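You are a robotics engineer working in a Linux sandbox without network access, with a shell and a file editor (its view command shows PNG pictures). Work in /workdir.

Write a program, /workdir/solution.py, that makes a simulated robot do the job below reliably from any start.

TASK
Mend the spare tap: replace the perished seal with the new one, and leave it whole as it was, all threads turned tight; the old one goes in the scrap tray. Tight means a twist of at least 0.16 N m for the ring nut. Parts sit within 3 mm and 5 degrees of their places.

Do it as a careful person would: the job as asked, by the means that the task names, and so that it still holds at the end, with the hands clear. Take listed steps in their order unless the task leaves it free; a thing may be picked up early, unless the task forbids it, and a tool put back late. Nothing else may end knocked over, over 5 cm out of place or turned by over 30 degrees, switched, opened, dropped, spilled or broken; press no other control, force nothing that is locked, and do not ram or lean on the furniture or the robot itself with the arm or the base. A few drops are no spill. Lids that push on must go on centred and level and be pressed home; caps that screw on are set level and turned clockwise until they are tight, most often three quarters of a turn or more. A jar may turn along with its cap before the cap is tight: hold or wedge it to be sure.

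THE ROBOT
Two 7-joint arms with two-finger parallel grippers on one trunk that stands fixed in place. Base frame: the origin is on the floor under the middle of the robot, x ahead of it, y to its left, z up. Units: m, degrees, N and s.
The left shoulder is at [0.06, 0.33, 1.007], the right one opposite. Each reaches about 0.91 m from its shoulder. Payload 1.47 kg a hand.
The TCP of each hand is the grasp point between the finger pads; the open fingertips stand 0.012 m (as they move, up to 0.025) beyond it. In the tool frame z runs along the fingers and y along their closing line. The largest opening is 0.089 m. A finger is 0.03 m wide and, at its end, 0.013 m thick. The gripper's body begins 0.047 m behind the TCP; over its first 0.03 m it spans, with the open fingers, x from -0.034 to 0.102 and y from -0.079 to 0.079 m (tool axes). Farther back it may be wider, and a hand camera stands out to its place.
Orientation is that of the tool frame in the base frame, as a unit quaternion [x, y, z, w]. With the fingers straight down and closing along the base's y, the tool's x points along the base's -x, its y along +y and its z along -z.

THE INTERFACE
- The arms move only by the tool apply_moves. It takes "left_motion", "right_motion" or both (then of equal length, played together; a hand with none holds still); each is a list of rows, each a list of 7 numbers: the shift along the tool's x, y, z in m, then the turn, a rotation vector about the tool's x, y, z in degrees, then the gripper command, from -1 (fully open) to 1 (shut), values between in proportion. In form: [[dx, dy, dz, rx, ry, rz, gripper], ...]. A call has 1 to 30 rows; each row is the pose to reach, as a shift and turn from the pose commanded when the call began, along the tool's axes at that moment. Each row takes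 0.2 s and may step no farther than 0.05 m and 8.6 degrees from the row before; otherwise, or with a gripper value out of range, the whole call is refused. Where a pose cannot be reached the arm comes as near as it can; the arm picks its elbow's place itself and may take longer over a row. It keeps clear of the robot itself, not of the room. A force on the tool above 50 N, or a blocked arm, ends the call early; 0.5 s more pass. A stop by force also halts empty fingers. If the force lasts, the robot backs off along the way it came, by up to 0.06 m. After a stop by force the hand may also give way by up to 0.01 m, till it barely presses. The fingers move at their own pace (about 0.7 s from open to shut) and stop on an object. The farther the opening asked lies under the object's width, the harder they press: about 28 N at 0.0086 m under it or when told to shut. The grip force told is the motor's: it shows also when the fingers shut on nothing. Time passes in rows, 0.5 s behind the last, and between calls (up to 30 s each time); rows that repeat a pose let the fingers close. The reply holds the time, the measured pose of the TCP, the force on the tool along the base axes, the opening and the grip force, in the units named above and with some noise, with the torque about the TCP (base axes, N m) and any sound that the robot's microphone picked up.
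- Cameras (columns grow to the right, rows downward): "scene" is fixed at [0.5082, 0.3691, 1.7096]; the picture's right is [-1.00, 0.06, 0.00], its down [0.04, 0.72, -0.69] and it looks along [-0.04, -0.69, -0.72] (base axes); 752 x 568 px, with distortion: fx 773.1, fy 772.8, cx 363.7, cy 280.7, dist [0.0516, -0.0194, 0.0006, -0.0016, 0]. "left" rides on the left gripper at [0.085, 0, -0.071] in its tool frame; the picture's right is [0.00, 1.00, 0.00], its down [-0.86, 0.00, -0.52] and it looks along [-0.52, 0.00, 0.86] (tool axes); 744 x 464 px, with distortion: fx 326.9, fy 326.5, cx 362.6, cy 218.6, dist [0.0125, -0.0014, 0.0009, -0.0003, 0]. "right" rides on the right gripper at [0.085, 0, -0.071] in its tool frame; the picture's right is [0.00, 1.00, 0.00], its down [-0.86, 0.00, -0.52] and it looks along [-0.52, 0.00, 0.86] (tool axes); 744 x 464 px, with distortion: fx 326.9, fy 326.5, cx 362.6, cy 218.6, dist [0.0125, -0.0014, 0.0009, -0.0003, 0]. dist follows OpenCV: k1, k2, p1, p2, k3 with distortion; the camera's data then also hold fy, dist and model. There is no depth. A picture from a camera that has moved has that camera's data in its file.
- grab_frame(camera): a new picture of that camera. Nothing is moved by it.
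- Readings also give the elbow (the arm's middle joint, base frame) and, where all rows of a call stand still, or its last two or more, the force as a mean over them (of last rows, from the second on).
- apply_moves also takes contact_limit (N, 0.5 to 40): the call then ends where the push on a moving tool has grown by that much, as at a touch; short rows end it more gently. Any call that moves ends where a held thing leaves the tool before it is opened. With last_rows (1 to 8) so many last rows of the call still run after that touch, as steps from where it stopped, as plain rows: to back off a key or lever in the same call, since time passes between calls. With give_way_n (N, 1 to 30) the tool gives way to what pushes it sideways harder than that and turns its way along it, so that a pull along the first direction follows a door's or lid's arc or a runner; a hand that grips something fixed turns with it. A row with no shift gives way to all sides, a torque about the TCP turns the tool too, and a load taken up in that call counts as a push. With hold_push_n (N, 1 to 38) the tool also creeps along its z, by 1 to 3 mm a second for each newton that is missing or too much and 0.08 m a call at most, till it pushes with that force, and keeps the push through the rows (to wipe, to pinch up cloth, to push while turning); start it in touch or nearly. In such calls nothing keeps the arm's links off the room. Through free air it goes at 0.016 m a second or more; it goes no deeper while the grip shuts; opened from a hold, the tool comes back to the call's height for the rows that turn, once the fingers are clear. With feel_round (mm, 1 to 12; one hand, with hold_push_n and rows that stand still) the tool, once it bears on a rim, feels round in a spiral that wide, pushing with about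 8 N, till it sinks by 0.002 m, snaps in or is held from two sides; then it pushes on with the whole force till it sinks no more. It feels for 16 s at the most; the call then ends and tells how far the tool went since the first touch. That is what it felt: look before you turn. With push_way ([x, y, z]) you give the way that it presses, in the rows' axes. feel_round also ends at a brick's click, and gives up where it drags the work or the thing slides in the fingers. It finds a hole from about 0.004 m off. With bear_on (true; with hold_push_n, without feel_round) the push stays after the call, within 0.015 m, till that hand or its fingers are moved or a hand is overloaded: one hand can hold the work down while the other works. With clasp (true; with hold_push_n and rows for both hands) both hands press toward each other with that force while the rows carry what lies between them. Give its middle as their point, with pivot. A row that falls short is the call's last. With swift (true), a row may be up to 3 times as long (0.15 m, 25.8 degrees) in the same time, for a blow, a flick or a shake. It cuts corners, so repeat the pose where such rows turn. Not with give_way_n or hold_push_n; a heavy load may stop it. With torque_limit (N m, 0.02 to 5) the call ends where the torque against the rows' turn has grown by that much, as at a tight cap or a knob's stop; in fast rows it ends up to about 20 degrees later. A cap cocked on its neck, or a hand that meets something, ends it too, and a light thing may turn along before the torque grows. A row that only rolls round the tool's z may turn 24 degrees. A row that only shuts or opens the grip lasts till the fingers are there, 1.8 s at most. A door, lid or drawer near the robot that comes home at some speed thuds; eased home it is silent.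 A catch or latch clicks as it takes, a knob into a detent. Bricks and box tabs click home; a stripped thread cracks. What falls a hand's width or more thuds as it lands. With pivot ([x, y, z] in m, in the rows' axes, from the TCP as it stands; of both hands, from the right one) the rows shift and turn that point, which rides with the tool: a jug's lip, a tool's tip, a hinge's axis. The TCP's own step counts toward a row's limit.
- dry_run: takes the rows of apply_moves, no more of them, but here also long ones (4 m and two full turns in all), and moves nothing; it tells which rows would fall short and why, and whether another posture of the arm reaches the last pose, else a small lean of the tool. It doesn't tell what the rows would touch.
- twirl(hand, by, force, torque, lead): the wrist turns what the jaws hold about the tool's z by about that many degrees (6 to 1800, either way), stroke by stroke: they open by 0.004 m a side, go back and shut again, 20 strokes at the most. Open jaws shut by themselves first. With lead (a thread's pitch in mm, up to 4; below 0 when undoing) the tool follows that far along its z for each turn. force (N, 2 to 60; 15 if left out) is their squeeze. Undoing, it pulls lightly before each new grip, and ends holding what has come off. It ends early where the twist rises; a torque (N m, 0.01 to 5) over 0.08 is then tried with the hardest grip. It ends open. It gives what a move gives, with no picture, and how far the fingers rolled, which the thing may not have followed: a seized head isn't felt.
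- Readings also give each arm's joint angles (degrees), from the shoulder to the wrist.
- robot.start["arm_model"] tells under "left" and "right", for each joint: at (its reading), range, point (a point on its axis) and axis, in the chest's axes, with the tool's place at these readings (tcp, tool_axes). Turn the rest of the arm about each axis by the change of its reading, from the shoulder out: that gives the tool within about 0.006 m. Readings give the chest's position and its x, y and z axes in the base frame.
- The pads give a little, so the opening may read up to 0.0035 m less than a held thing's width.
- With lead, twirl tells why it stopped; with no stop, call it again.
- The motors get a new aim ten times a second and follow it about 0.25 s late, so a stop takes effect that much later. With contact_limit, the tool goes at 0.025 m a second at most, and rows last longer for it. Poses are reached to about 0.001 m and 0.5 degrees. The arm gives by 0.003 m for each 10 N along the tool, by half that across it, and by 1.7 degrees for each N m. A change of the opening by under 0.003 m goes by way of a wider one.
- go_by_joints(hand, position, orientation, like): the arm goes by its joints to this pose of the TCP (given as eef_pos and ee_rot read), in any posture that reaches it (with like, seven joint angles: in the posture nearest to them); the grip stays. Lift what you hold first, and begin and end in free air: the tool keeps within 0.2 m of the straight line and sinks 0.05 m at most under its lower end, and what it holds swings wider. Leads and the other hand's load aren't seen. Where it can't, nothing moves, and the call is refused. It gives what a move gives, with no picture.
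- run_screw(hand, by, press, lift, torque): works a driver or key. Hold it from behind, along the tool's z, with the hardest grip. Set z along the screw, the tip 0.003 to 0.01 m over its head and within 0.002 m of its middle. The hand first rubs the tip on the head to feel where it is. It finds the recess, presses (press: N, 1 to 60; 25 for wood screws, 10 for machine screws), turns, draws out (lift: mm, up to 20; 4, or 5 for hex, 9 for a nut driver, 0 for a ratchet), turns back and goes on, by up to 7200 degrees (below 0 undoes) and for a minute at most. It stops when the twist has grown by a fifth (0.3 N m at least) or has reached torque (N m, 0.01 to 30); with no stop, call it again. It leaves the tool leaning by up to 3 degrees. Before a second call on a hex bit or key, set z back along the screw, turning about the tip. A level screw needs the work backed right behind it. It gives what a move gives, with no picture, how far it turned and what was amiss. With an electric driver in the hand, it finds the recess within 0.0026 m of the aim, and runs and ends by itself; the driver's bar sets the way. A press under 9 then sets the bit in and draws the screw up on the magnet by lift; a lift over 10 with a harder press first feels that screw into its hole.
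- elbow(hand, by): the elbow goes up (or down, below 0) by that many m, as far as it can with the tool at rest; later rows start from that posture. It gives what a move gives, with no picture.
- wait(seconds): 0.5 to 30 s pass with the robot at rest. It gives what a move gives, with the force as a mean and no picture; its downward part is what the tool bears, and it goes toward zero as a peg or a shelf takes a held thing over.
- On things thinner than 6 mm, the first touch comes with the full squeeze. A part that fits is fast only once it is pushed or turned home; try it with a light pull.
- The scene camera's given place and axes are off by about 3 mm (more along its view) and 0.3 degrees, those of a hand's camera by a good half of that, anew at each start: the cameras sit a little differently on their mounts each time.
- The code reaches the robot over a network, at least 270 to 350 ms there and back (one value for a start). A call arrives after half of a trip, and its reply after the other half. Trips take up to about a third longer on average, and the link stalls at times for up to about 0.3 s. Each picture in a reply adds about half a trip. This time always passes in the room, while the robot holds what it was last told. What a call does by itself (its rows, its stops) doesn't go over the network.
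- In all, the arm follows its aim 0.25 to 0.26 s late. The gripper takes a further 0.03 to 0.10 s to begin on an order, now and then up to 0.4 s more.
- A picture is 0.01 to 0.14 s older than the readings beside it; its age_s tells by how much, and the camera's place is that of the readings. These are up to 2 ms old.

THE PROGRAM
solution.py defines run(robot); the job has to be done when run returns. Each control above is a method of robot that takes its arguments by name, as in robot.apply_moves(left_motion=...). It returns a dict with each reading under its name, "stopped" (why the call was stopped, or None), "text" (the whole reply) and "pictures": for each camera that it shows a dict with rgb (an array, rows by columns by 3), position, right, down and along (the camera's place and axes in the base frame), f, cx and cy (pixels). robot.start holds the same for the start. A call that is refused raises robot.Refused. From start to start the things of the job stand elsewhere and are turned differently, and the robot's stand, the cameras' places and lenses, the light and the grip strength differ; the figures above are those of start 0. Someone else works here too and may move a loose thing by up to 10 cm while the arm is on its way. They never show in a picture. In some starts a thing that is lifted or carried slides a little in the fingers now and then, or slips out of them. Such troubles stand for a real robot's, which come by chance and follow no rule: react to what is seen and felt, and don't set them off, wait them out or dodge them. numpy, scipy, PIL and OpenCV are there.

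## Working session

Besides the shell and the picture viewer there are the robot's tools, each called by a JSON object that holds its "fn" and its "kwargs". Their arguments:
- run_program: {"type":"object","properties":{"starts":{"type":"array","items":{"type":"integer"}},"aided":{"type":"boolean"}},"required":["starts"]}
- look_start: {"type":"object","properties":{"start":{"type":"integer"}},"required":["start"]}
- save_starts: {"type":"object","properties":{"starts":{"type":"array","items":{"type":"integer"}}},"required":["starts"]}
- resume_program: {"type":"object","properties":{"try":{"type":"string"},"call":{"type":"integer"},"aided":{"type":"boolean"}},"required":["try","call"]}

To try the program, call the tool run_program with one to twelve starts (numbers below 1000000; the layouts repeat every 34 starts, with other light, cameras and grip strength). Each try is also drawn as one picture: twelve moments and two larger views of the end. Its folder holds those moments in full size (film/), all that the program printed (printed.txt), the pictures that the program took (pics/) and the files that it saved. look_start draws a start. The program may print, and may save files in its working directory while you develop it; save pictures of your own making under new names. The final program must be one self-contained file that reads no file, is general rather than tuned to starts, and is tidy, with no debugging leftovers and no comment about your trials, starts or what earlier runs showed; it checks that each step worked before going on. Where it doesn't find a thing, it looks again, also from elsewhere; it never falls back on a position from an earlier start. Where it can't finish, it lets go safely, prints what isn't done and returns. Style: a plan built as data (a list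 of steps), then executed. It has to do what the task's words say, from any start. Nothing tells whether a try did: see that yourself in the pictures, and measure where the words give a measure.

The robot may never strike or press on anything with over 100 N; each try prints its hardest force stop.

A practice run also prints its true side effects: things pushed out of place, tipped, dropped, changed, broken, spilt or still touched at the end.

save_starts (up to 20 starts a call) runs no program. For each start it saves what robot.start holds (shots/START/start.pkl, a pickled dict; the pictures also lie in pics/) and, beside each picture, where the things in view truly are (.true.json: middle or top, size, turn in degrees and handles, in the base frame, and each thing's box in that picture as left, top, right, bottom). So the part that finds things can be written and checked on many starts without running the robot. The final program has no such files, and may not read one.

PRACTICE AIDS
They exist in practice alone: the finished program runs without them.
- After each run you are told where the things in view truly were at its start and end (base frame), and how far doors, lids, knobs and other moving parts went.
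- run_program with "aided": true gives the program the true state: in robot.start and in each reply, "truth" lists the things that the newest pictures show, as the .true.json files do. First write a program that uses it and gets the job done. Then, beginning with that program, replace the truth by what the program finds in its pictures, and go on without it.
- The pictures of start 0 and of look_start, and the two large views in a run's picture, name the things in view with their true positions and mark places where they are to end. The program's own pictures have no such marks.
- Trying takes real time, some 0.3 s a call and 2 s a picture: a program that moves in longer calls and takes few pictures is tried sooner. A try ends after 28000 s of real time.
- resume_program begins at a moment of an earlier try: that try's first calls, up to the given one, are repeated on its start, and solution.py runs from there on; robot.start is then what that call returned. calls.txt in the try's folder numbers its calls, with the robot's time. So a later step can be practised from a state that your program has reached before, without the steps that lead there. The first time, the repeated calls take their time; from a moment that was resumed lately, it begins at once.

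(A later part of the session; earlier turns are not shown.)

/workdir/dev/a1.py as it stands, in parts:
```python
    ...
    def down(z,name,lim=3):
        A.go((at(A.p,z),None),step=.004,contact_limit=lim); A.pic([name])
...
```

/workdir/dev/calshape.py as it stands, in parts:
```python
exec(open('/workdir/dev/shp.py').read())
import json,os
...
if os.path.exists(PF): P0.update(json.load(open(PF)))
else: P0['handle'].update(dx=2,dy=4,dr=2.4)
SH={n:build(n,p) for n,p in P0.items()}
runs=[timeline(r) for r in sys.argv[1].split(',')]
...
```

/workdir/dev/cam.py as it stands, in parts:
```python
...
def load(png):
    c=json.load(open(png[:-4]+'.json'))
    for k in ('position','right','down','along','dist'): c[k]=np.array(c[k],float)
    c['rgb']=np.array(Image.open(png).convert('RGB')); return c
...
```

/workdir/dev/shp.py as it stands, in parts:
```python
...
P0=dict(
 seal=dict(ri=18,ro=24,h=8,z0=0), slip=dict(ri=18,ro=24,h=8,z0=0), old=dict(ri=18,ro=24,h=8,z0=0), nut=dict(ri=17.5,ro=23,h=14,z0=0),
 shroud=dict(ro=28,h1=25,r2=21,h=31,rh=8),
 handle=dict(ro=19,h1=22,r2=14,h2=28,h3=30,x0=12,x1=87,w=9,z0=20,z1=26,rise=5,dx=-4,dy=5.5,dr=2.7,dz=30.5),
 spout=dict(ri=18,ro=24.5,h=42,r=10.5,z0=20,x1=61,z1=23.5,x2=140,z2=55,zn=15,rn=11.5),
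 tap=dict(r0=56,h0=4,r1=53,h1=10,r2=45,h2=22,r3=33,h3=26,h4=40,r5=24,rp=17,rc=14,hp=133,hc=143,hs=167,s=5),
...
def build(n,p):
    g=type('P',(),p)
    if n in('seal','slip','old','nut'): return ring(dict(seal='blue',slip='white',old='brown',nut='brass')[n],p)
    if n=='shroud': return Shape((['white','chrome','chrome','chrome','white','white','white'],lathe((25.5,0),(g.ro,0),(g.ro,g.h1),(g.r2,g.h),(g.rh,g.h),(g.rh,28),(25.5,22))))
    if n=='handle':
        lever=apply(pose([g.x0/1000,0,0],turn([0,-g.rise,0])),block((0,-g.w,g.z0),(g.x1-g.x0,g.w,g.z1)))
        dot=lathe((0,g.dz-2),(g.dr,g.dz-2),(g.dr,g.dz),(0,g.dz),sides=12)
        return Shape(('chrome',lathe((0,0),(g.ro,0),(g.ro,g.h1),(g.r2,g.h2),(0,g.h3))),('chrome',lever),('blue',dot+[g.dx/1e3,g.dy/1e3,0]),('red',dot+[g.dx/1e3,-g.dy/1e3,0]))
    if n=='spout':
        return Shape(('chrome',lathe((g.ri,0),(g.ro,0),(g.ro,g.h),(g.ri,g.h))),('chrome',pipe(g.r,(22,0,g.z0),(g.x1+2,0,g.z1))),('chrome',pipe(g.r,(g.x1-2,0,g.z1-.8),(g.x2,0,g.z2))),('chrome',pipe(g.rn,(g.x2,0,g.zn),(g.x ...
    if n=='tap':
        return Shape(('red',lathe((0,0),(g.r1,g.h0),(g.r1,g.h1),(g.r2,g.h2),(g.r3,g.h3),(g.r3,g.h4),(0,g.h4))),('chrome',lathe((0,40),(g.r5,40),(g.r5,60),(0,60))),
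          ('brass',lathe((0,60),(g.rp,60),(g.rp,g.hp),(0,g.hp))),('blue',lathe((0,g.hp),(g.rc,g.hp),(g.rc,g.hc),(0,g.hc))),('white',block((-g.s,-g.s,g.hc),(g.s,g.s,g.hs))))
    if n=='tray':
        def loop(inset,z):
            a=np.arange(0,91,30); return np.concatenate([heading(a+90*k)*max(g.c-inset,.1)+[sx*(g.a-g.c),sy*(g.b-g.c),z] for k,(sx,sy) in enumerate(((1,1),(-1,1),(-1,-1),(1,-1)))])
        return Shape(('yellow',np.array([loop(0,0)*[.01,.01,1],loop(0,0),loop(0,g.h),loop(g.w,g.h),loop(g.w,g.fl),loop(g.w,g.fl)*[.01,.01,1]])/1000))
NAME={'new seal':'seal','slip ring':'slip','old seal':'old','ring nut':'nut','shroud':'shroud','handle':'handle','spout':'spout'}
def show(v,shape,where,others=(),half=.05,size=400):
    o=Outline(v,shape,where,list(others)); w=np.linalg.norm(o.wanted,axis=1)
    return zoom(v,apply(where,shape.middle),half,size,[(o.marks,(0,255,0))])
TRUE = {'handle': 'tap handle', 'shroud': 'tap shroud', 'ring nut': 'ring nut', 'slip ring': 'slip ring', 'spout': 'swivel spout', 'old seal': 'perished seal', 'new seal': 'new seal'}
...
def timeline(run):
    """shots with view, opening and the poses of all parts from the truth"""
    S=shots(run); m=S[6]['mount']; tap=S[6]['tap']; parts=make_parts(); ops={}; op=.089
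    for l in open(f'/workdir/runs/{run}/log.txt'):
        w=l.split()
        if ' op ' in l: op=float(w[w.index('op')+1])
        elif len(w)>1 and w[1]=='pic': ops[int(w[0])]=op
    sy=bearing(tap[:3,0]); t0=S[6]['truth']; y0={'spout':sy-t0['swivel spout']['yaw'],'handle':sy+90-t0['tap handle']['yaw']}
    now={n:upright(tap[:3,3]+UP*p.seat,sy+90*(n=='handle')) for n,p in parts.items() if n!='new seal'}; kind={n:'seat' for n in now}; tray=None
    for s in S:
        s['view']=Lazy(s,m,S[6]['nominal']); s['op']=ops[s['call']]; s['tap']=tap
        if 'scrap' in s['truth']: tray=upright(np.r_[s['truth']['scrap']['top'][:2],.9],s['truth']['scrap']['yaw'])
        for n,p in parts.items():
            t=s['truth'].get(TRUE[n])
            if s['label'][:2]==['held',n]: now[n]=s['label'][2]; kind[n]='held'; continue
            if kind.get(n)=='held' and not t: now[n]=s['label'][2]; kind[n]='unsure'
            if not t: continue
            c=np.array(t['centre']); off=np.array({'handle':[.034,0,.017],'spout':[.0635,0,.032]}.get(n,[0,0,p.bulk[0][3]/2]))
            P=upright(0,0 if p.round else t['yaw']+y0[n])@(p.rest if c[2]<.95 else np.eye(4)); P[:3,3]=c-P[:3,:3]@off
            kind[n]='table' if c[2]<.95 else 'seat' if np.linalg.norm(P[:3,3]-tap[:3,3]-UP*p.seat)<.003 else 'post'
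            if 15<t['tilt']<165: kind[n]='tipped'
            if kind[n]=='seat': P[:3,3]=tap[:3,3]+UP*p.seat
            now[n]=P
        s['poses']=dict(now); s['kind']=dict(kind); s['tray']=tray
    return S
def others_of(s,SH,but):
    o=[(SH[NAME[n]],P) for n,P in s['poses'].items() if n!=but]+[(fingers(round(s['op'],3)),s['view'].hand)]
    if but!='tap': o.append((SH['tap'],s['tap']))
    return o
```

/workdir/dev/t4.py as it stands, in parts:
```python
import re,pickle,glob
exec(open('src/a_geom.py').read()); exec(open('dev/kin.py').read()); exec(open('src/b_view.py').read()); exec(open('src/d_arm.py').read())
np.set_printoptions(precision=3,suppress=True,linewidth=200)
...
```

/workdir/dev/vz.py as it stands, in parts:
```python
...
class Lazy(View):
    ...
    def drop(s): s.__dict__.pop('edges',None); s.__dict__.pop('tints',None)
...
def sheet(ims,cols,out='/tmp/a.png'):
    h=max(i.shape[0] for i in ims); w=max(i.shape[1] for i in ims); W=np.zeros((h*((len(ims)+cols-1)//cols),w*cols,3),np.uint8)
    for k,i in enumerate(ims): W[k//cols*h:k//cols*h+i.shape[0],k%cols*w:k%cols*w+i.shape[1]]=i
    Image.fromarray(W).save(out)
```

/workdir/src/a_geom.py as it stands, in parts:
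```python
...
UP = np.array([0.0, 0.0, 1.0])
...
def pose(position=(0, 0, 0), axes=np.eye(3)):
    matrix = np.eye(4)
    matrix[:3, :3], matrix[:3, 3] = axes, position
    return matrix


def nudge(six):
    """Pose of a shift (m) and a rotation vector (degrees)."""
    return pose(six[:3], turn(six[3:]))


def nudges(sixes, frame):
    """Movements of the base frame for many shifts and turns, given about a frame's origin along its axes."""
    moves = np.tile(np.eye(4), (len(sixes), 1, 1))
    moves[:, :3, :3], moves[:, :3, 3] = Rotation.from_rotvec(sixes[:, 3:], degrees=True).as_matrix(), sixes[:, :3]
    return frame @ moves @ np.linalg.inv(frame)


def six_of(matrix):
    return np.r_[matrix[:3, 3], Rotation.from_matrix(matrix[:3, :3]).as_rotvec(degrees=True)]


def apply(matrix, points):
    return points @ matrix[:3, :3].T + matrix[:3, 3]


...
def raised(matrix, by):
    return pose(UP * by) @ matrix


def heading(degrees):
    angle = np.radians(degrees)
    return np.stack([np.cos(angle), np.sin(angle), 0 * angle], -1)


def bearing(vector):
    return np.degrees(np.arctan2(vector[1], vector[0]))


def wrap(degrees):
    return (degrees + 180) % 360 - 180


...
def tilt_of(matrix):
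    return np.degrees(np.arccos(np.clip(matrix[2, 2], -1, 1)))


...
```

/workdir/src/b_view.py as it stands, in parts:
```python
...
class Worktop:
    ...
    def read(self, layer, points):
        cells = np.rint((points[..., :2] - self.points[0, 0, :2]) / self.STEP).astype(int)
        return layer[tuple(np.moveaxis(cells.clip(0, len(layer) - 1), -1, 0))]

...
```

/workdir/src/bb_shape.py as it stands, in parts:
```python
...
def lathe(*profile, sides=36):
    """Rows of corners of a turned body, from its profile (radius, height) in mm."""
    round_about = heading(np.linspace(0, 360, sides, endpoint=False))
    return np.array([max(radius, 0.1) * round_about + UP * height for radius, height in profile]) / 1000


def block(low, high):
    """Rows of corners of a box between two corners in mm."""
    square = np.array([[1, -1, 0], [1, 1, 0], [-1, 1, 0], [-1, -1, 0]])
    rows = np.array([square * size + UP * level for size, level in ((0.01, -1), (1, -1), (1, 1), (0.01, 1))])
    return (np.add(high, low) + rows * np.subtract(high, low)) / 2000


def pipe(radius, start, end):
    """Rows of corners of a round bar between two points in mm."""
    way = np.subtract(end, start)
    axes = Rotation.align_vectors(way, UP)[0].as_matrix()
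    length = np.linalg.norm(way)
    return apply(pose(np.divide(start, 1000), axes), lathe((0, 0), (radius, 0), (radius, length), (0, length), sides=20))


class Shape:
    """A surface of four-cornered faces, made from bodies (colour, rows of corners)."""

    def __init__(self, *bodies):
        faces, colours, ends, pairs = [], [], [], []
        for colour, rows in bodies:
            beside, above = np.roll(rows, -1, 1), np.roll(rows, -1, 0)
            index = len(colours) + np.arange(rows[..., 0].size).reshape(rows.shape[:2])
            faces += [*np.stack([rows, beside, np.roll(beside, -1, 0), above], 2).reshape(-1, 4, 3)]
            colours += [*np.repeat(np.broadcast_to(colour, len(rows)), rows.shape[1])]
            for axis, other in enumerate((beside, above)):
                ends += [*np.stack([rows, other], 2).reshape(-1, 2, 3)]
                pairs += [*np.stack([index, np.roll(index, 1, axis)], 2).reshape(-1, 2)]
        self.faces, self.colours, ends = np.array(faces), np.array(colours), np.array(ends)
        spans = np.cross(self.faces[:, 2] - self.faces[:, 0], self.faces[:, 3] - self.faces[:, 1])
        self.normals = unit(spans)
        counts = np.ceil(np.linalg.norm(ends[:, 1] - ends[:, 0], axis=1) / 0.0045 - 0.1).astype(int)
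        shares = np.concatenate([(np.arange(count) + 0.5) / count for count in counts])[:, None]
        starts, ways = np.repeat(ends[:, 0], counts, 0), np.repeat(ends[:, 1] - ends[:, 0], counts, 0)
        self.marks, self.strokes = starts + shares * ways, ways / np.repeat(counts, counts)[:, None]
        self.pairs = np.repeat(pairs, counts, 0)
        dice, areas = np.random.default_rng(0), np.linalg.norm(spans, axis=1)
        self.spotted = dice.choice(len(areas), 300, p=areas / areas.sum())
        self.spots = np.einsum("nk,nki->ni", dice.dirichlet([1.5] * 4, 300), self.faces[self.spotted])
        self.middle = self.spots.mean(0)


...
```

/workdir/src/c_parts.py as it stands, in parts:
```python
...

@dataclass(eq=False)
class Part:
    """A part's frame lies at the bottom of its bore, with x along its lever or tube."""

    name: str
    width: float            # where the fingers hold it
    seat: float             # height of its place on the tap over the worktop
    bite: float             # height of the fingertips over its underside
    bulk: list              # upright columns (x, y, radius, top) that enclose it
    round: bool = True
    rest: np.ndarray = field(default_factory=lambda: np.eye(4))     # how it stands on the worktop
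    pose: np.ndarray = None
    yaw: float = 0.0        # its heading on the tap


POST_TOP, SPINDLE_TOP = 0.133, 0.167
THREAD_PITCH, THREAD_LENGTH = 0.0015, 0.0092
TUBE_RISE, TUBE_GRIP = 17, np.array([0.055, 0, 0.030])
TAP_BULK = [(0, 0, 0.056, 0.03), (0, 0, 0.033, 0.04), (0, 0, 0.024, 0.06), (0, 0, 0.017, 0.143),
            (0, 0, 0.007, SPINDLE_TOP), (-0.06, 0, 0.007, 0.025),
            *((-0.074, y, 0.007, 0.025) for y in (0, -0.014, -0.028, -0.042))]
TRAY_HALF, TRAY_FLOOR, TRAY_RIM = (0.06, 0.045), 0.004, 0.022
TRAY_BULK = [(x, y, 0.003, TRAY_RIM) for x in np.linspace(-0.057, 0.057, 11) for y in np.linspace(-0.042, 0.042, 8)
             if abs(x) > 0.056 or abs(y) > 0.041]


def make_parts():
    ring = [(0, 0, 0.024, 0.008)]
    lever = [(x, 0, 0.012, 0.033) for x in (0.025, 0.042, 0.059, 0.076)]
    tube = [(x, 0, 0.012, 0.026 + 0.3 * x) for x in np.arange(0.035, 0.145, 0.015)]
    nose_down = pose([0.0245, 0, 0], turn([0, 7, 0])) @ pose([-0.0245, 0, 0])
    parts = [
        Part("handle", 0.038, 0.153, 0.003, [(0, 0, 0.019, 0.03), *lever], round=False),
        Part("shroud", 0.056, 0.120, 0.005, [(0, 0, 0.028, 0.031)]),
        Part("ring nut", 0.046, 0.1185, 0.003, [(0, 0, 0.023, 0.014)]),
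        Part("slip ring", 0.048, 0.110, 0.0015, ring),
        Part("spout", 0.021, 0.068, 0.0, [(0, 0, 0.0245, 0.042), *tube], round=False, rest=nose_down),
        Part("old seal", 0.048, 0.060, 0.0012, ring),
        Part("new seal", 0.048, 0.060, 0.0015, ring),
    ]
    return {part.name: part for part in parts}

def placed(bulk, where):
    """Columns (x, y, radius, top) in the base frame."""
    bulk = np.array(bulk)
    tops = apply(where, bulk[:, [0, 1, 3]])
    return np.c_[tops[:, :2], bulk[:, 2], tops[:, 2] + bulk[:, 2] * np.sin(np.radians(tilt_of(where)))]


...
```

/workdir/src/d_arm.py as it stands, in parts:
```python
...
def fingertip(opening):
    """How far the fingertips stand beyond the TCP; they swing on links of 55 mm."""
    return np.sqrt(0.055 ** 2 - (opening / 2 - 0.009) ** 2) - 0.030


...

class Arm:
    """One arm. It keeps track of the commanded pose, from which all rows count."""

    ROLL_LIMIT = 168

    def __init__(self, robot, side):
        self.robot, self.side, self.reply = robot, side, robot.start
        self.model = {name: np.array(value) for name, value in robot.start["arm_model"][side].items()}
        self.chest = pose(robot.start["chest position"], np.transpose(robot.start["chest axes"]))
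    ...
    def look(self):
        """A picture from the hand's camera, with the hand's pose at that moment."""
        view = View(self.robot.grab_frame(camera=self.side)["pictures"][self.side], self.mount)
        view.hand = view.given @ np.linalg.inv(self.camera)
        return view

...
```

View /tmp/a.png

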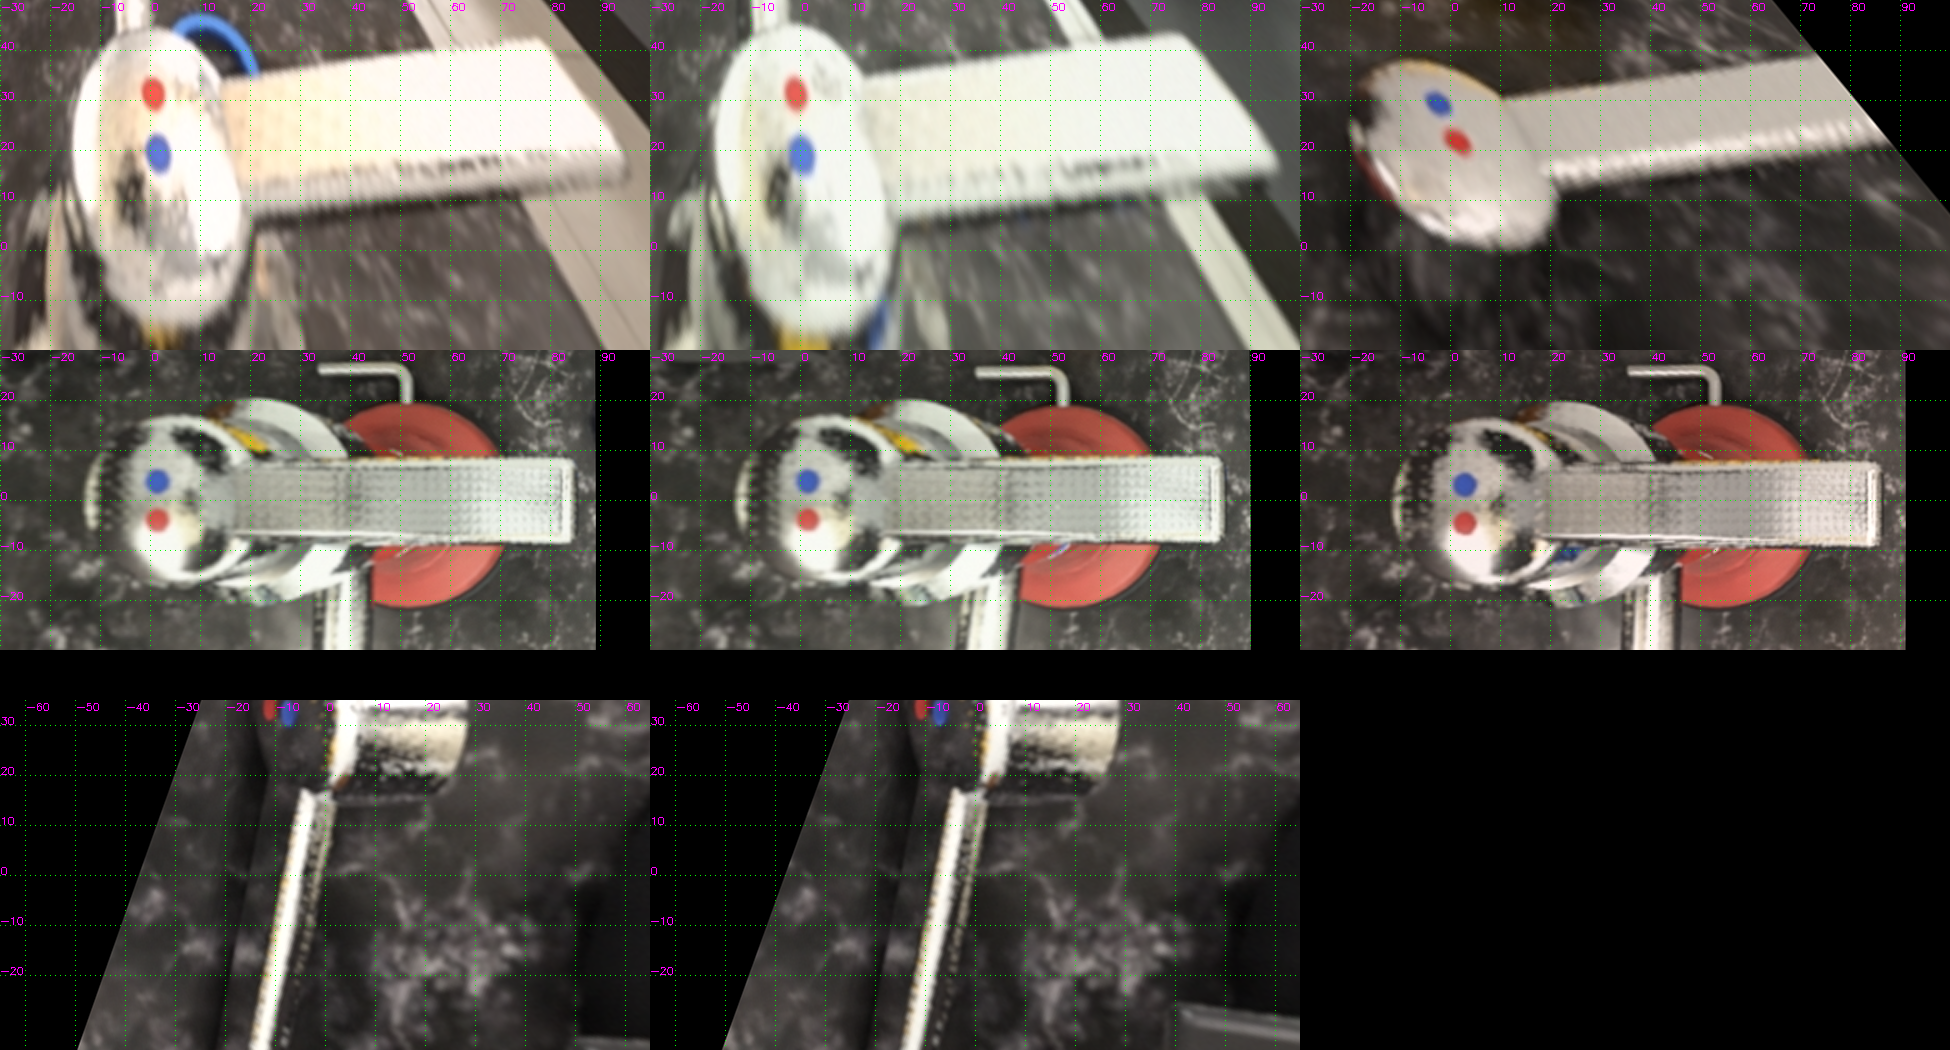

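```bash
cd /workdir; cat /tmp/c1.txt | tail -7 | cut -c1-200; pkill -f calshape; python3 - <<'E'
s=open('src/bb_shape.py').read()
old=s[s.index("def pipe("):s.index("class Shape")]
new='''def pipe(radius, start, end, round_end=False):
    """Rows of corners of a round bar between two points in mm."""
    way = np.subtract(end, start)
    dome = heading(np.array([0, 30, 60, 90]))[:, :2] if round_end else np.array([[1, 0], [0, 0]])
    rows = lathe((0, 0), (radius, 0), *(dome * radius + [0, np.linalg.norm(way)]), sides=20)
    return apply(pose(np.divide(start, 1000), Rotation.align_vectors(way, UP)[0].as_matrix()), rows)


'''
open('src/bb_shape.py','w').write(s.replace(old,new))
s=open('dev/shp.py').read()
s=s.replace("handle=dict(ro=19,h1=22,r2=14,h2=28,h3=30,x0=12,x1=87,w=9,z0=20,z1=26,rise=5,dx=-4,dy=5.5,dr=2.7,dz=30.5)","handle=dict(ro=19,r1=18,h1=18,r2=15.5,h2=22,h3=25.3,x0=12,x1=89,w=8,th=5,z1=22.5,rise=7.7,dx=0,dy=4,dr=2.4,dz=25.7)")
s=s.replace("block((0,-g.w,g.z0)","block((0,-g.w,g.z1-g.th)").replace("(g.ro,g.h1),(g.r2,g.h2),(0,g.h3)","(g.r1,g.h1),(g.r2,g.h2),(9,g.h3-1),(0,g.h3)").replace("g.dz-2","g.dz-1")
s=s.replace("(g.x2,0,g.z2)))","(g.x2,0,g.z2),True))").replace("(g.x2,0,g.z2+6)","(g.x2,0,g.z2-8)").replace("x2=140,z2=55","x2=141,z2=55.5")
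open('dev/shp.py','w').write(s)
s=open('dev/calshape.py').read().replace("else: P0['handle'].update(dx=2,dy=4,dr=2.4)\n","")
open('dev/calshape.py','w').write(s)
E
rm -f dev/params.json; export OMP_NUM_THREADS=1 OPENBLAS_NUM_THREADS=1; (timeout 570 python3 dev/calshape.py 016_start44,016_start35 "shroud,tray,tap" > /tmp/c1.txt 2>&1 &) ;  timeout 570 python3 dev/calshape.py 016_start44,016_start35 "handle,spout" r1,h1,r2,h2,x1,w,z1,rise,dx,dy,dr,dz,ri,r,z0,x2,z2,zn,rn,h > /tmp/c2.txt 2>&1; cat /tmp/c1.txt /tmp/c2.txt | cut -c1-330 | grep -v "^[a-z]"
```

```text
1 0.454 {'ri': 18.5, 'ro': 23, 'h': 14, 'z0': 0}
0 0.37 {'ri': 18.5, 'ro': 23, 'h': 14, 'z0': 0.5}
0 0.382 {'ri': 18.25, 'ro': 23, 'h': 14, 'z0': 0.75}
shroud [('seat', 5), ('held', 1), ('held', 1), ('table', 5), ('held', 1), ('held', 1), ('seat', 2), ('seat', 5), ('held', 1), ('held', 1), ('table', 5), ('held', 1), ('held', 1), ('seat', 2)]
1 0.308 {'ro': 28, 'h1': 25, 'r2': 22.0, 'h': 31, 'rh': 8}
0 0.291 {'ro': 28, 'h1': 25, 'r2': 22.0, 'h': 31, 'rh': 8.5}
0 0.292 {'ro': 28, 'h1': 25, 'r2': 22.0, 'h': 31, 'rh': 8.5}
1 0.305 {'ro': 28, 'h1': 25, 'r2': 22.0, 'h': 31, 'rh': 8}
0 0.29 {'ro': 28, 'h1': 25, 'r2': 22.0, 'h': 31, 'rh': 8.5}
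0 0.291 {'ro': 28, 'h1': 25, 'r2': 22.0, 'h': 31, 'rh': 8.5}
1 0.755 {'a': 60, 'b': 45, 'c': 12.0, 'h': 22, 'w': 3, 'fl': 7.0}
0 0.61 {'a': 60, 'b': 45, 'c': 11.5, 'h': 22, 'w': 3, 'fl': 7.0}
0 0.61 {'a': 60, 'b': 45, 'c': 11.5, 'h': 22, 'w': 3, 'fl': 7.0}
1 0.667 {'r0': 56, 'h0': 1.0, 'r1': 54.0, 'h1': 12.0, 'r2': 45, 'h2': 22, 'r3': 33, 'h3': 26, 'h4': 35.0, 'r5': 24, 'rp': 15.0, 'rc': 15.0, 'hp': 134.0, 'hc': 143, 'hs': 167, 's': 4.0}
0 0.523 {'r0': 56, 'h0': 3.5, 'r1': 53.5, 'h1': 13.0, 'r2': 45, 'h2': 22, 'r3': 33.5, 'h3': 25.5, 'h4': 36.0, 'r5': 24, 'rp': 15.5, 'rc': 14.5, 'hp': 133.5, 'hc': 143.5, 'hs': 168.5, 's': 4.0}
0 0.527 {'r0': 56, 'h0': 2.75, 'r1': 53.5, 'h1': 13.0, 'r2': 45, 'h2': 22, 'r3': 33.75, 'h3': 25.25, 'h4': 36.0, 'r5': 23.75, 'rp': 15.25, 'rc': 14.5, 'hp': 133.5, 'hc': 143.5, 'hs': 168.5, 's': 4.25}
1 0.411 {'ro': 19, 'r1': 18, 'h1': 17.0, 'r2': 18.5, 'h2': 22, 'h3': 25.3, 'x0': 12, 'x1': 89, 'w': 8, 'th': 5, 'z1': 22.5, 'rise': 7.7, 'dx': 0, 'dy': 4, 'dr': 2.4, 'dz': 25.7}
0 0.349 {'ro': 19, 'r1': 18.5, 'h1': 17.0, 'r2': 18.5, 'h2': 22, 'h3': 25.3, 'x0': 12, 'x1': 89, 'w': 8, 'th': 5, 'z1': 22.5, 'rise': 7.7, 'dx': 0, 'dy': 4, 'dr': 2.4, 'dz': 26.2}
0 0.359 {'ro': 19, 'r1': 18.5, 'h1': 17.0, 'r2': 18.5, 'h2': 22.25, 'h3': 25.3, 'x0': 12, 'x1': 89, 'w': 8, 'th': 5, 'z1': 22.5, 'rise': 7.7, 'dx': 0, 'dy': 4, 'dr': 2.15, 'dz': 26.2}
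1 0.371 {'ri': 18, 'ro': 24.5, 'h': 42, 'r': 10.5, 'z0': 21.0, 'x1': 61, 'z1': 23.5, 'x2': 140.0, 'z2': 55.5, 'zn': 15, 'rn': 6.5}
0 0.296 {'ri': 18, 'ro': 24.5, 'h': 42, 'r': 10.5, 'z0': 21.0, 'x1': 61, 'z1': 23.5, 'x2': 140.0, 'z2': 55.5, 'zn': 15, 'rn': 6.5}
0 0.297 {'ri': 18, 'ro': 24.5, 'h': 42, 'r': 10.5, 'z0': 21.0, 'x1': 61, 'z1': 23.5, 'x2': 140.0, 'z2': 55.25, 'zn': 15, 'rn': 6.5}
```

```bash
cd /workdir; rm -f /tmp/a.png; python3 - <<'E'
exec(open('/workdir/dev/shp.py').read())
P0.update(json.load(open('dev/params.json'))); P0['spout']['rn']=11; P0['tap'].update(rp=17,rc=14); SH={n:build(n,p) for n,p in P0.items()}
S=timeline('016_start35'); ims=[]
for i,n,half in (25,'tap',.09),(33,'tap',.075),(3,'tap',.075),(29,'tray',.08),(3,'handle',.07),(4,'spout',.11),(10,'spout',.11),(29,'spout',.11),(10,'shroud',.04),(13,'shroud',.04),(9,'handle',.07),(33,'spout',.11):
    s=S[i]; P=s['tap'] if n=='tap' else s['tray'] if n=='tray' else s['poses'][n]; o=others_of(s,SH,n)
    f=fit([s['view']],SH[n],P,[.001,.001,0,0,0,1.5*(n in('handle','spout','tray'))],lambda v:o)
    print(i,n,(six_of(np.linalg.inv(P)@f.pose)*[1e3,1e3,1e3,1,1,1]).round(1),round(f.edges,2),round(f.colour,2),round(f.visible,2))
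    ims.append(show(s['view'],SH[n],f.pose,o,half,480))
sheet(ims,4)
E
```

```text
25 tap [ 0. -0.  0.  0.  0.  0.] 0.0 0.0 0.0
33 tap [-0.5 -1.1  0.   0.   0.   0. ] 0.59 0.73 0.9
3 tap [-0.6 -0.3  0.   0.   0.   0. ] 0.52 0.91 0.47
29 tray [-0.5 -0.2  0.   0.   0.  -0.5] 0.77 0.98 0.65
3 handle [-0.   0.4  0.   0.   0.  -0.8] 0.48 0.96 1.0
4 spout [ 0.6  0.7  0.   0.   0.  -0.5] 0.59 0.98 0.39
10 spout [1.4 0.3 0.  0.  0.  1.2] 0.42 0.85 0.68
29 spout [ 0.3 -0.2  0.   0.2 -0.  -1.5] 0.42 0.66 0.86
10 shroud [ 0.3 -0.5  0.   0.   0.   0. ] 0.51 0.97 0.87
13 shroud [ 0.4 -0.1  0.   0.   0.   0. ] 0.56 0.91 1.0
9 handle [ 0.7 -1.   0.   0.   0.  -0.1] 0.7 0.97 1.0
33 spout [ 0.4  0.9  0.   0.4 -0.  -3.1] 0.63 0.99 0.63
```

View /tmp/a.png

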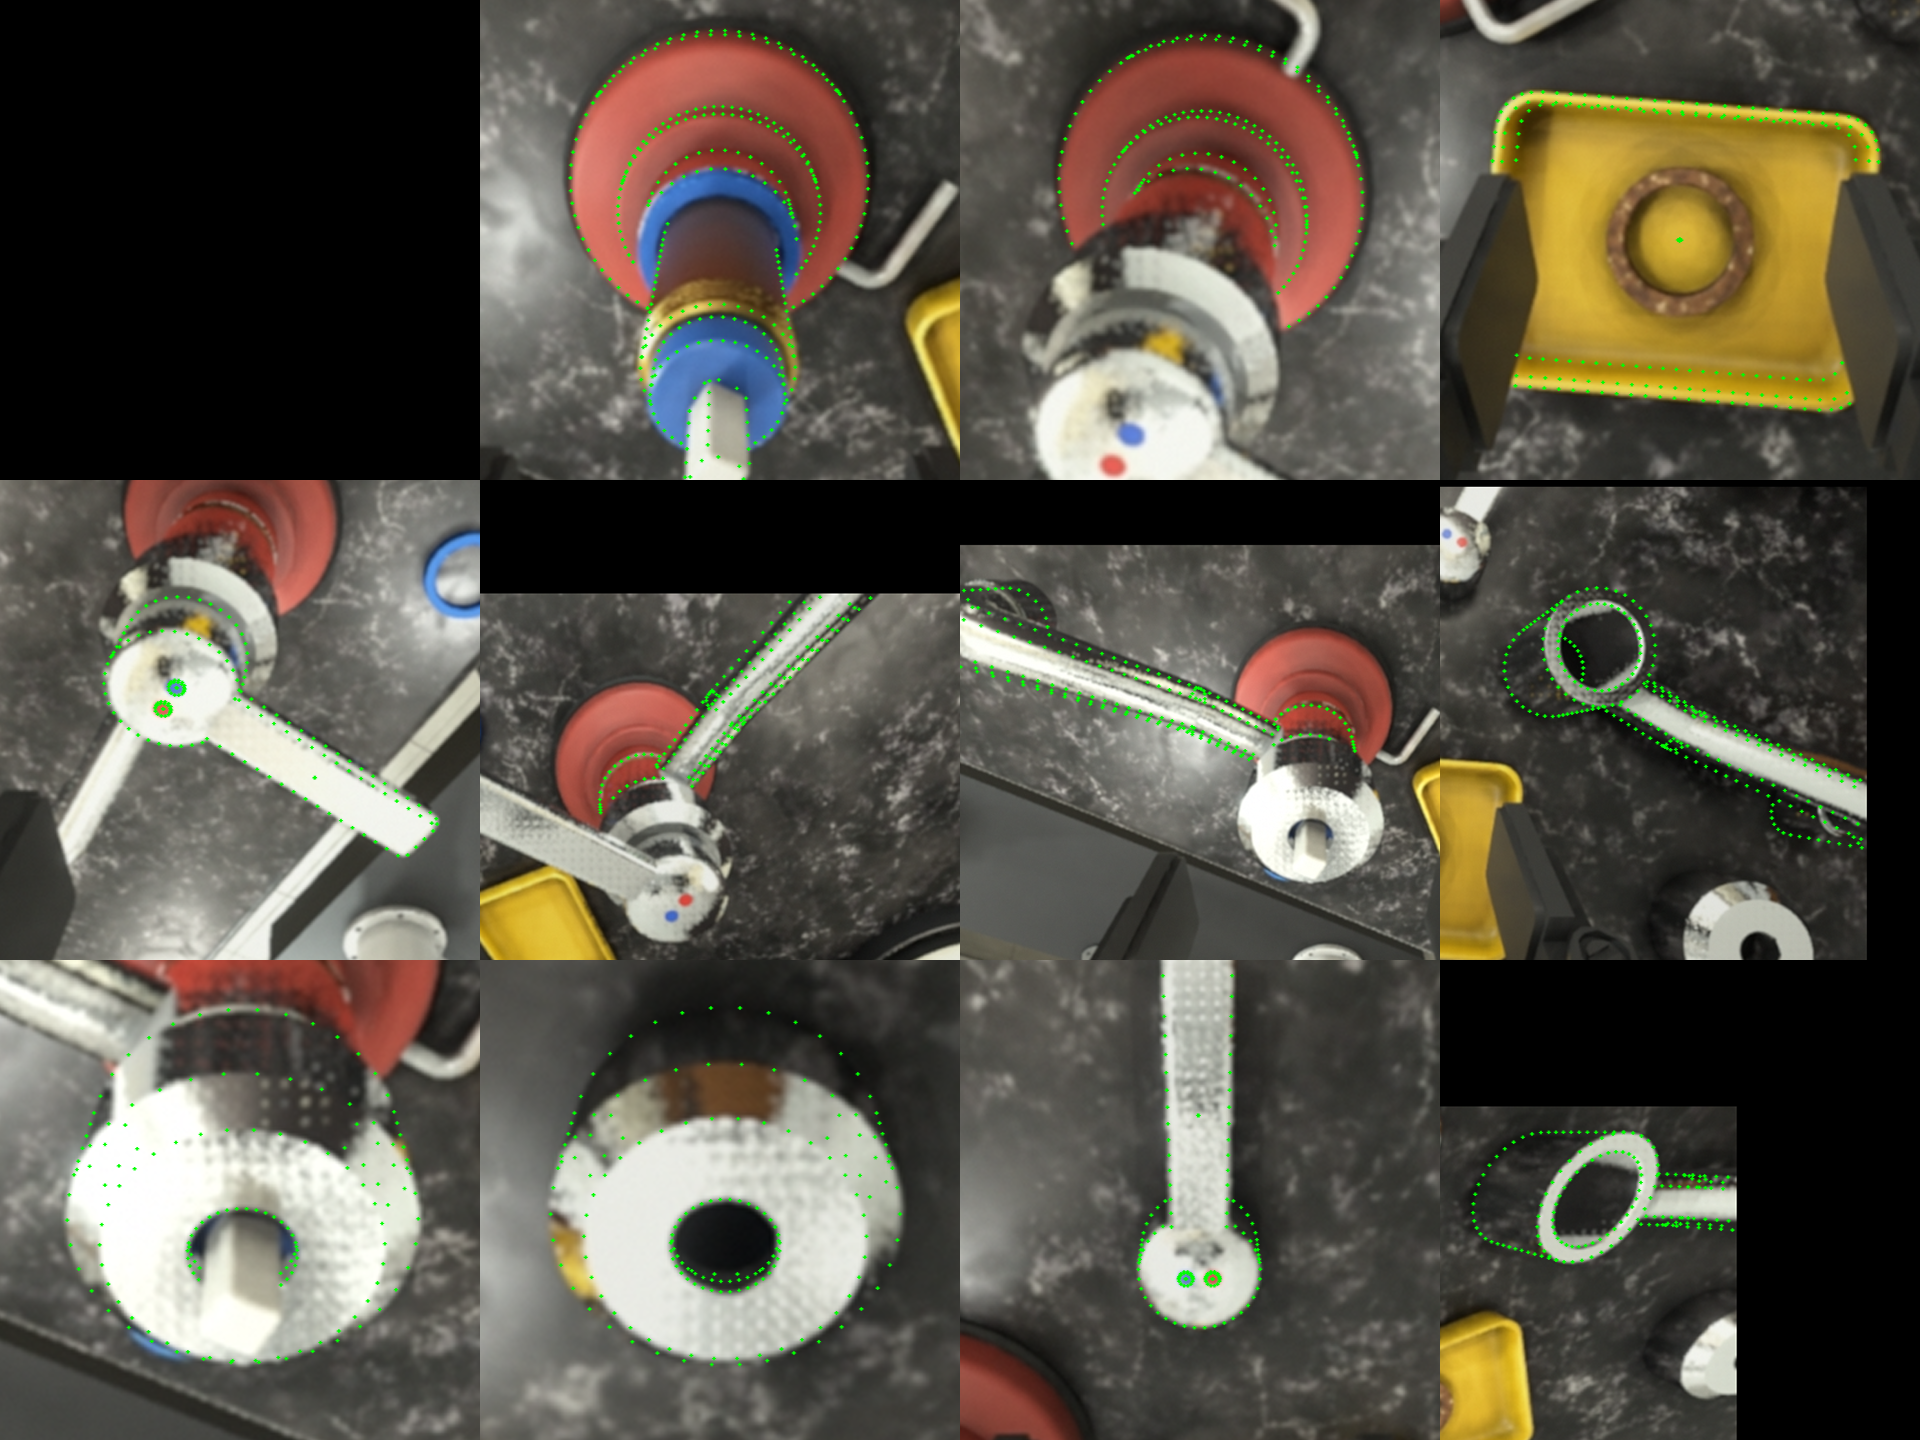

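```bash
cd /workdir; python3 - <<'E'
s=open('src/c_parts.py').read()
old=s[s.index("@dataclass(eq=False)"):s.index("def placed(")]
new='''@dataclass(eq=False)
class Thing:
    """Something on the worktop. Its frame lies at the bottom of its bore, with x along its lever or tube."""

    name: str
    shape: Shape
    bulk: list              # upright columns (x, y, radius, top) that enclose it
    width: float = 0.0      # where the fingers hold it
    bite: float = 0.0       # height of the fingertips over its underside
    seat: float = 0.0       # height of its place on the tap over the worktop
    round: bool = True
    rests: list = field(default_factory=lambda: [np.eye(4)])    # the ways it can lie, the upright one first
    pose: np.ndarray = None
    yaw: float = 0.0        # its heading on the tap


POST_TOP, SPINDLE_TOP = 0.133, 0.167
THREAD_PITCH, THREAD_LENGTH = 0.0015, 0.009
TUBE_RISE, TUBE_GRIP = 17, np.array([0.055, 0, 0.030])
TRAY_HALF, TRAY_FLOOR, TRAY_RIM = (0.06, 0.045), 0.004, 0.022


def ring(colour, inner=18, outer=24, height=8):
    return colour, lathe((inner, 0.5), (outer, 0.5), (outer, height), (inner, height))


def tap_body():
    shape = Shape(("red", lathe((0, 3), (53.5, 3), (53.5, 13), (45, 22), (33.5, 25), (33.5, 36), (0, 36))),
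                  ("chrome", lathe((0, 36), (24, 36), (24, 60), (0, 60))),
                  ("brass", lathe((0, 60), (15.5, 60), (15.5, 112), (17, 112), (17, 133), (0, 133))),
                  ("blue", lathe((0, 133), (14.5, 133), (14.5, 143.5), (0, 143.5))),
                  ("white", block((-4.4, -4.4, 143.5), (4.4, 4.4, 168))))
    bulk = [(0, 0, 0.056, 0.03), (0, 0, 0.033, 0.04), (0, 0, 0.024, 0.06), (0, 0, 0.017, 0.143), (0, 0, 0.007, SPINDLE_TOP),
            (-0.06, 0, 0.007, 0.025), *((-0.074, y, 0.007, 0.025) for y in (0, -0.014, -0.028, -0.042))]
    return Thing("tap", shape, bulk, round=False)


def scrap_tray():
    angles = np.add.outer([0, 90, 180, 270], [0, 30, 60, 90]).ravel()
    corners = np.repeat([[1, 1, 0], [-1, 1, 0], [-1, -1, 0], [1, -1, 0]], 4, 0) * [0.0485, 0.0335, 0]
    outer, inner = corners + heading(angles) * 0.0115, corners + heading(angles) * 0.0085
    rows = [outer / 100, outer, outer + UP * TRAY_RIM, inner + UP * TRAY_RIM, inner + UP * 0.006, inner / 100 + UP * 0.004]
    bulk = [(x, y, 0.003, TRAY_RIM) for x in np.linspace(-0.057, 0.057, 11) for y in np.linspace(-0.042, 0.042, 8)
            if abs(x) > 0.056 or abs(y) > 0.041]
    return Thing("scrap tray", Shape(("yellow", np.array(rows))), bulk, round=False)


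def lying(shape, *downs):
    """Poses of a shape on a level floor, with each of these directions of it pointing down."""
    turns = [pose(axes=Rotation.align_vectors(-UP, down)[0].as_matrix()) for down in downs]
    return [raised(each, -apply(each, shape.faces)[..., 2].min()) for each in turns]


def make_parts():
    dot = lathe((0, 25), (2.3, 25), (2.3, 26), (0, 26), sides=12)
    handle = Shape(("chrome", lathe((0, 0), (19, 0), (18.3, 21.5), (9, 24.3), (0, 25.3))),
                   ("chrome", apply(nudge([0.012, 0, 0, 0, -7.7, 0]), block((0, -8, 17.5), (77, 8, 22.5)))),
                   ("blue", dot + [0, 0.004, 0]), ("red", dot - [0, 0.004, 0]))
    shroud = Shape((["white"] + ["chrome"] * 3 + ["white"] * 3,
                    lathe((25.5, 0), (28, 0), (28, 25), (22, 31), (8.5, 31), (8.5, 26), (25.5, 22))))
    spout = Shape(ring("chrome", 18, 24.5, 42), ("chrome", pipe(10.5, (22, 0, 20.5), (63, 0, 23.5))),
                  ("chrome", pipe(10.5, (59, 0, 22.7), (140.5, 0, 55.3), round_end=True)),
                  ("chrome", pipe(11, (140.5, 0, 15), (140.5, 0, 47))))
    nut = Shape(ring("brass", 18.2, 23, 14))
    lever = [(x, 0, 0.012, 0.033) for x in (0.025, 0.042, 0.059, 0.076)]
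    tube = [(x, 0, 0.012, 0.026 + 0.3 * x) for x in np.arange(0.035, 0.145, 0.015)]
    parts = [
        Thing("handle", handle, [(0, 0, 0.019, 0.03), *lever], 0.038, 0.003, 0.153, False,
              lying(handle, (0, 0, -1), (0.13, 1, 0), (0.13, -1, 0), (-0.08, 0, 1))),
        Thing("shroud", shroud, [(0, 0, 0.028, 0.031)], 0.056, 0.005, 0.120,
              rests=lying(shroud, (0, 0, -1), (0, 0, 1), (0, 1, 0))),
        Thing("ring nut", nut, [(0, 0, 0.023, 0.014)], 0.046, 0.003, 0.1185, rests=[np.eye(4), *lying(nut, (0, 1, 0))]),
        Thing("slip ring", Shape(ring("white")), [(0, 0, 0.024, 0.008)], 0.048, 0.0015, 0.110),
        Thing("spout", spout, [(0, 0, 0.0245, 0.042), *tube], 0.021, 0.0, 0.068, False,
              lying(spout, (0.12, 0, -1), (0.1, 1, 0), (0.1, -1, 0), (-0.145, 0, 1))),
        Thing("old seal", Shape(ring("brown")), [(0, 0, 0.024, 0.008)], 0.048, 0.0012, 0.060),
        Thing("new seal", Shape(ring("blue")), [(0, 0, 0.024, 0.008)], 0.048, 0.0015, 0.060),
    ]
    return {part.name: part for part in parts}


'''
open('src/c_parts.py','w').write(s.replace(old,new))
s=open('src/d_arm.py').read()
s=s.replace('''class Arm:''','''@lru_cache(4)
def finger_shape(opening):
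    gap, tip = opening * 500, fingertip(opening) * 1000
    halves = [block((-15, gap, -18), (15, gap + 13, tip)), block((-17, gap, -55), (17, gap + 30, -18))]
    return Shape(*(("black", rows) for half in halves for rows in (half, half * [-1, -1, 1])))


class Arm:''').replace('''        view.hand = view.given @ np.linalg.inv(self.camera)
''','''        view.hand, view.opening = view.given @ np.linalg.inv(self.camera), self.opening
''')
open('src/d_arm.py','w').write(s)
s=open('dev/shp.py').read()
s=s.replace("p.rest if","p.rests[0] if")
s+='''
PARTS=make_parts(); SHP={NAME[n]:p.shape for n,p in PARTS.items()}; SHP['tap']=tap_body().shape; SHP['tray']=scrap_tray().shape
OFF={'handle':[.034,0,.0165],'spout':[.0635,0,.033]}
def centre_of(n,P): return apply(P,np.array(OFF.get(n,[0,0,PARTS[n].bulk[0][3]/2])))
'''
open('dev/shp.py','w').write(s)
E
cat > dev/acc.py <<'E'
exec(open('/workdir/dev/shp.py').read())
rng=np.random.default_rng(1)
for r in sys.argv[1:]:
    S=timeline(r); V=[s['view'] for s in S[:6]]; s0=S[5]; T=s0['tap']
    def occ(but,s=s0): return lambda v:[(SHP[NAME[n]],P) for n,P in s['poses'].items() if n!=but]+[(finger_shape(.089),v.hand)]+([(SHP['tap'],T)] if but!='tap' else [])
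    for n in 'tap','shroud','handle','spout','new seal':
        P=T if n=='tap' else s0['poses'][n]
        f=fit(V,SHP[NAME.get(n,n)],pose([.002,-.002,0])@P,[.002,.002,.001,0,0,2*(n in('handle','spout'))],occ(n))
        print(r,n,((f.pose[:3,3]-P[:3,3])*1000).round(2),round(wrap(bearing(f.pose[:3,0])-bearing(P[:3,0])),1),round(f.edges,2),round(f.colour,2))
    [v.drop() for v in V]
    for i,s in enumerate(S):
        k,n,P=s['label']; v=s['view']
        if k!='held' or TRUE[n] not in s['truth']: continue
        o=[(finger_shape(s['op']),v.hand)]; out=[]
        for trial in range(2):
            Q=nudges(rng.uniform(-1,1,(1,6))*[.003,0,.003,0,5,0]*trial,pose(apply(P,PARTS[n].shape.middle),v.hand[:3,:3]))[0]@P
            f=fit([v],PARTS[n].shape,Q,[.002,.001,.002,1+2*(n=='spout'),4,1.5*(not PARTS[n].round)],lambda v:o,v.hand[:3,:3])
            t=s['truth'][TRUE[n]]; out+=[((centre_of(n,f.pose)-t['centre'])*1000@v.hand[:3,:3]).round(1),f'{tilt_of(f.pose):.1f}',round(f.edges,2),'|']
        print(i,n,*out,t['tilt']); v.drop()
E
export OMP_NUM_THREADS=1 OPENBLAS_NUM_THREADS=1; python3 dev/acc.py 016_start44 > /tmp/c1.txt & python3 dev/acc.py 016_start35 > /tmp/c2.txt; wait; cat /tmp/c1.txt /tmp/c2.txt
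```

```text
Traceback (most recent call last):
  File "/workdir/dev/acc.py", line 1, in <module>
    exec(open('/workdir/dev/shp.py').read())
    ~~~~^^^^^^^^^^^^^^^^^^^^^^^^^^^^^^^^^^^^
  File "<string>", line 67, in <module>
  File "<string>", line 484, in make_parts
TypeError: ring() takes 2 positional arguments but 4 were given
Traceback (most recent call last):
  File "/workdir/dev/acc.py", line 1, in <module>
    exec(open('/workdir/dev/shp.py').read())
    ~~~~^^^^^^^^^^^^^^^^^^^^^^^^^^^^^^^^^^^^
  File "<string>", line 67, in <module>
  File "<string>", line 484, in make_parts
TypeError: ring() takes 2 positional arguments but 4 were given
```

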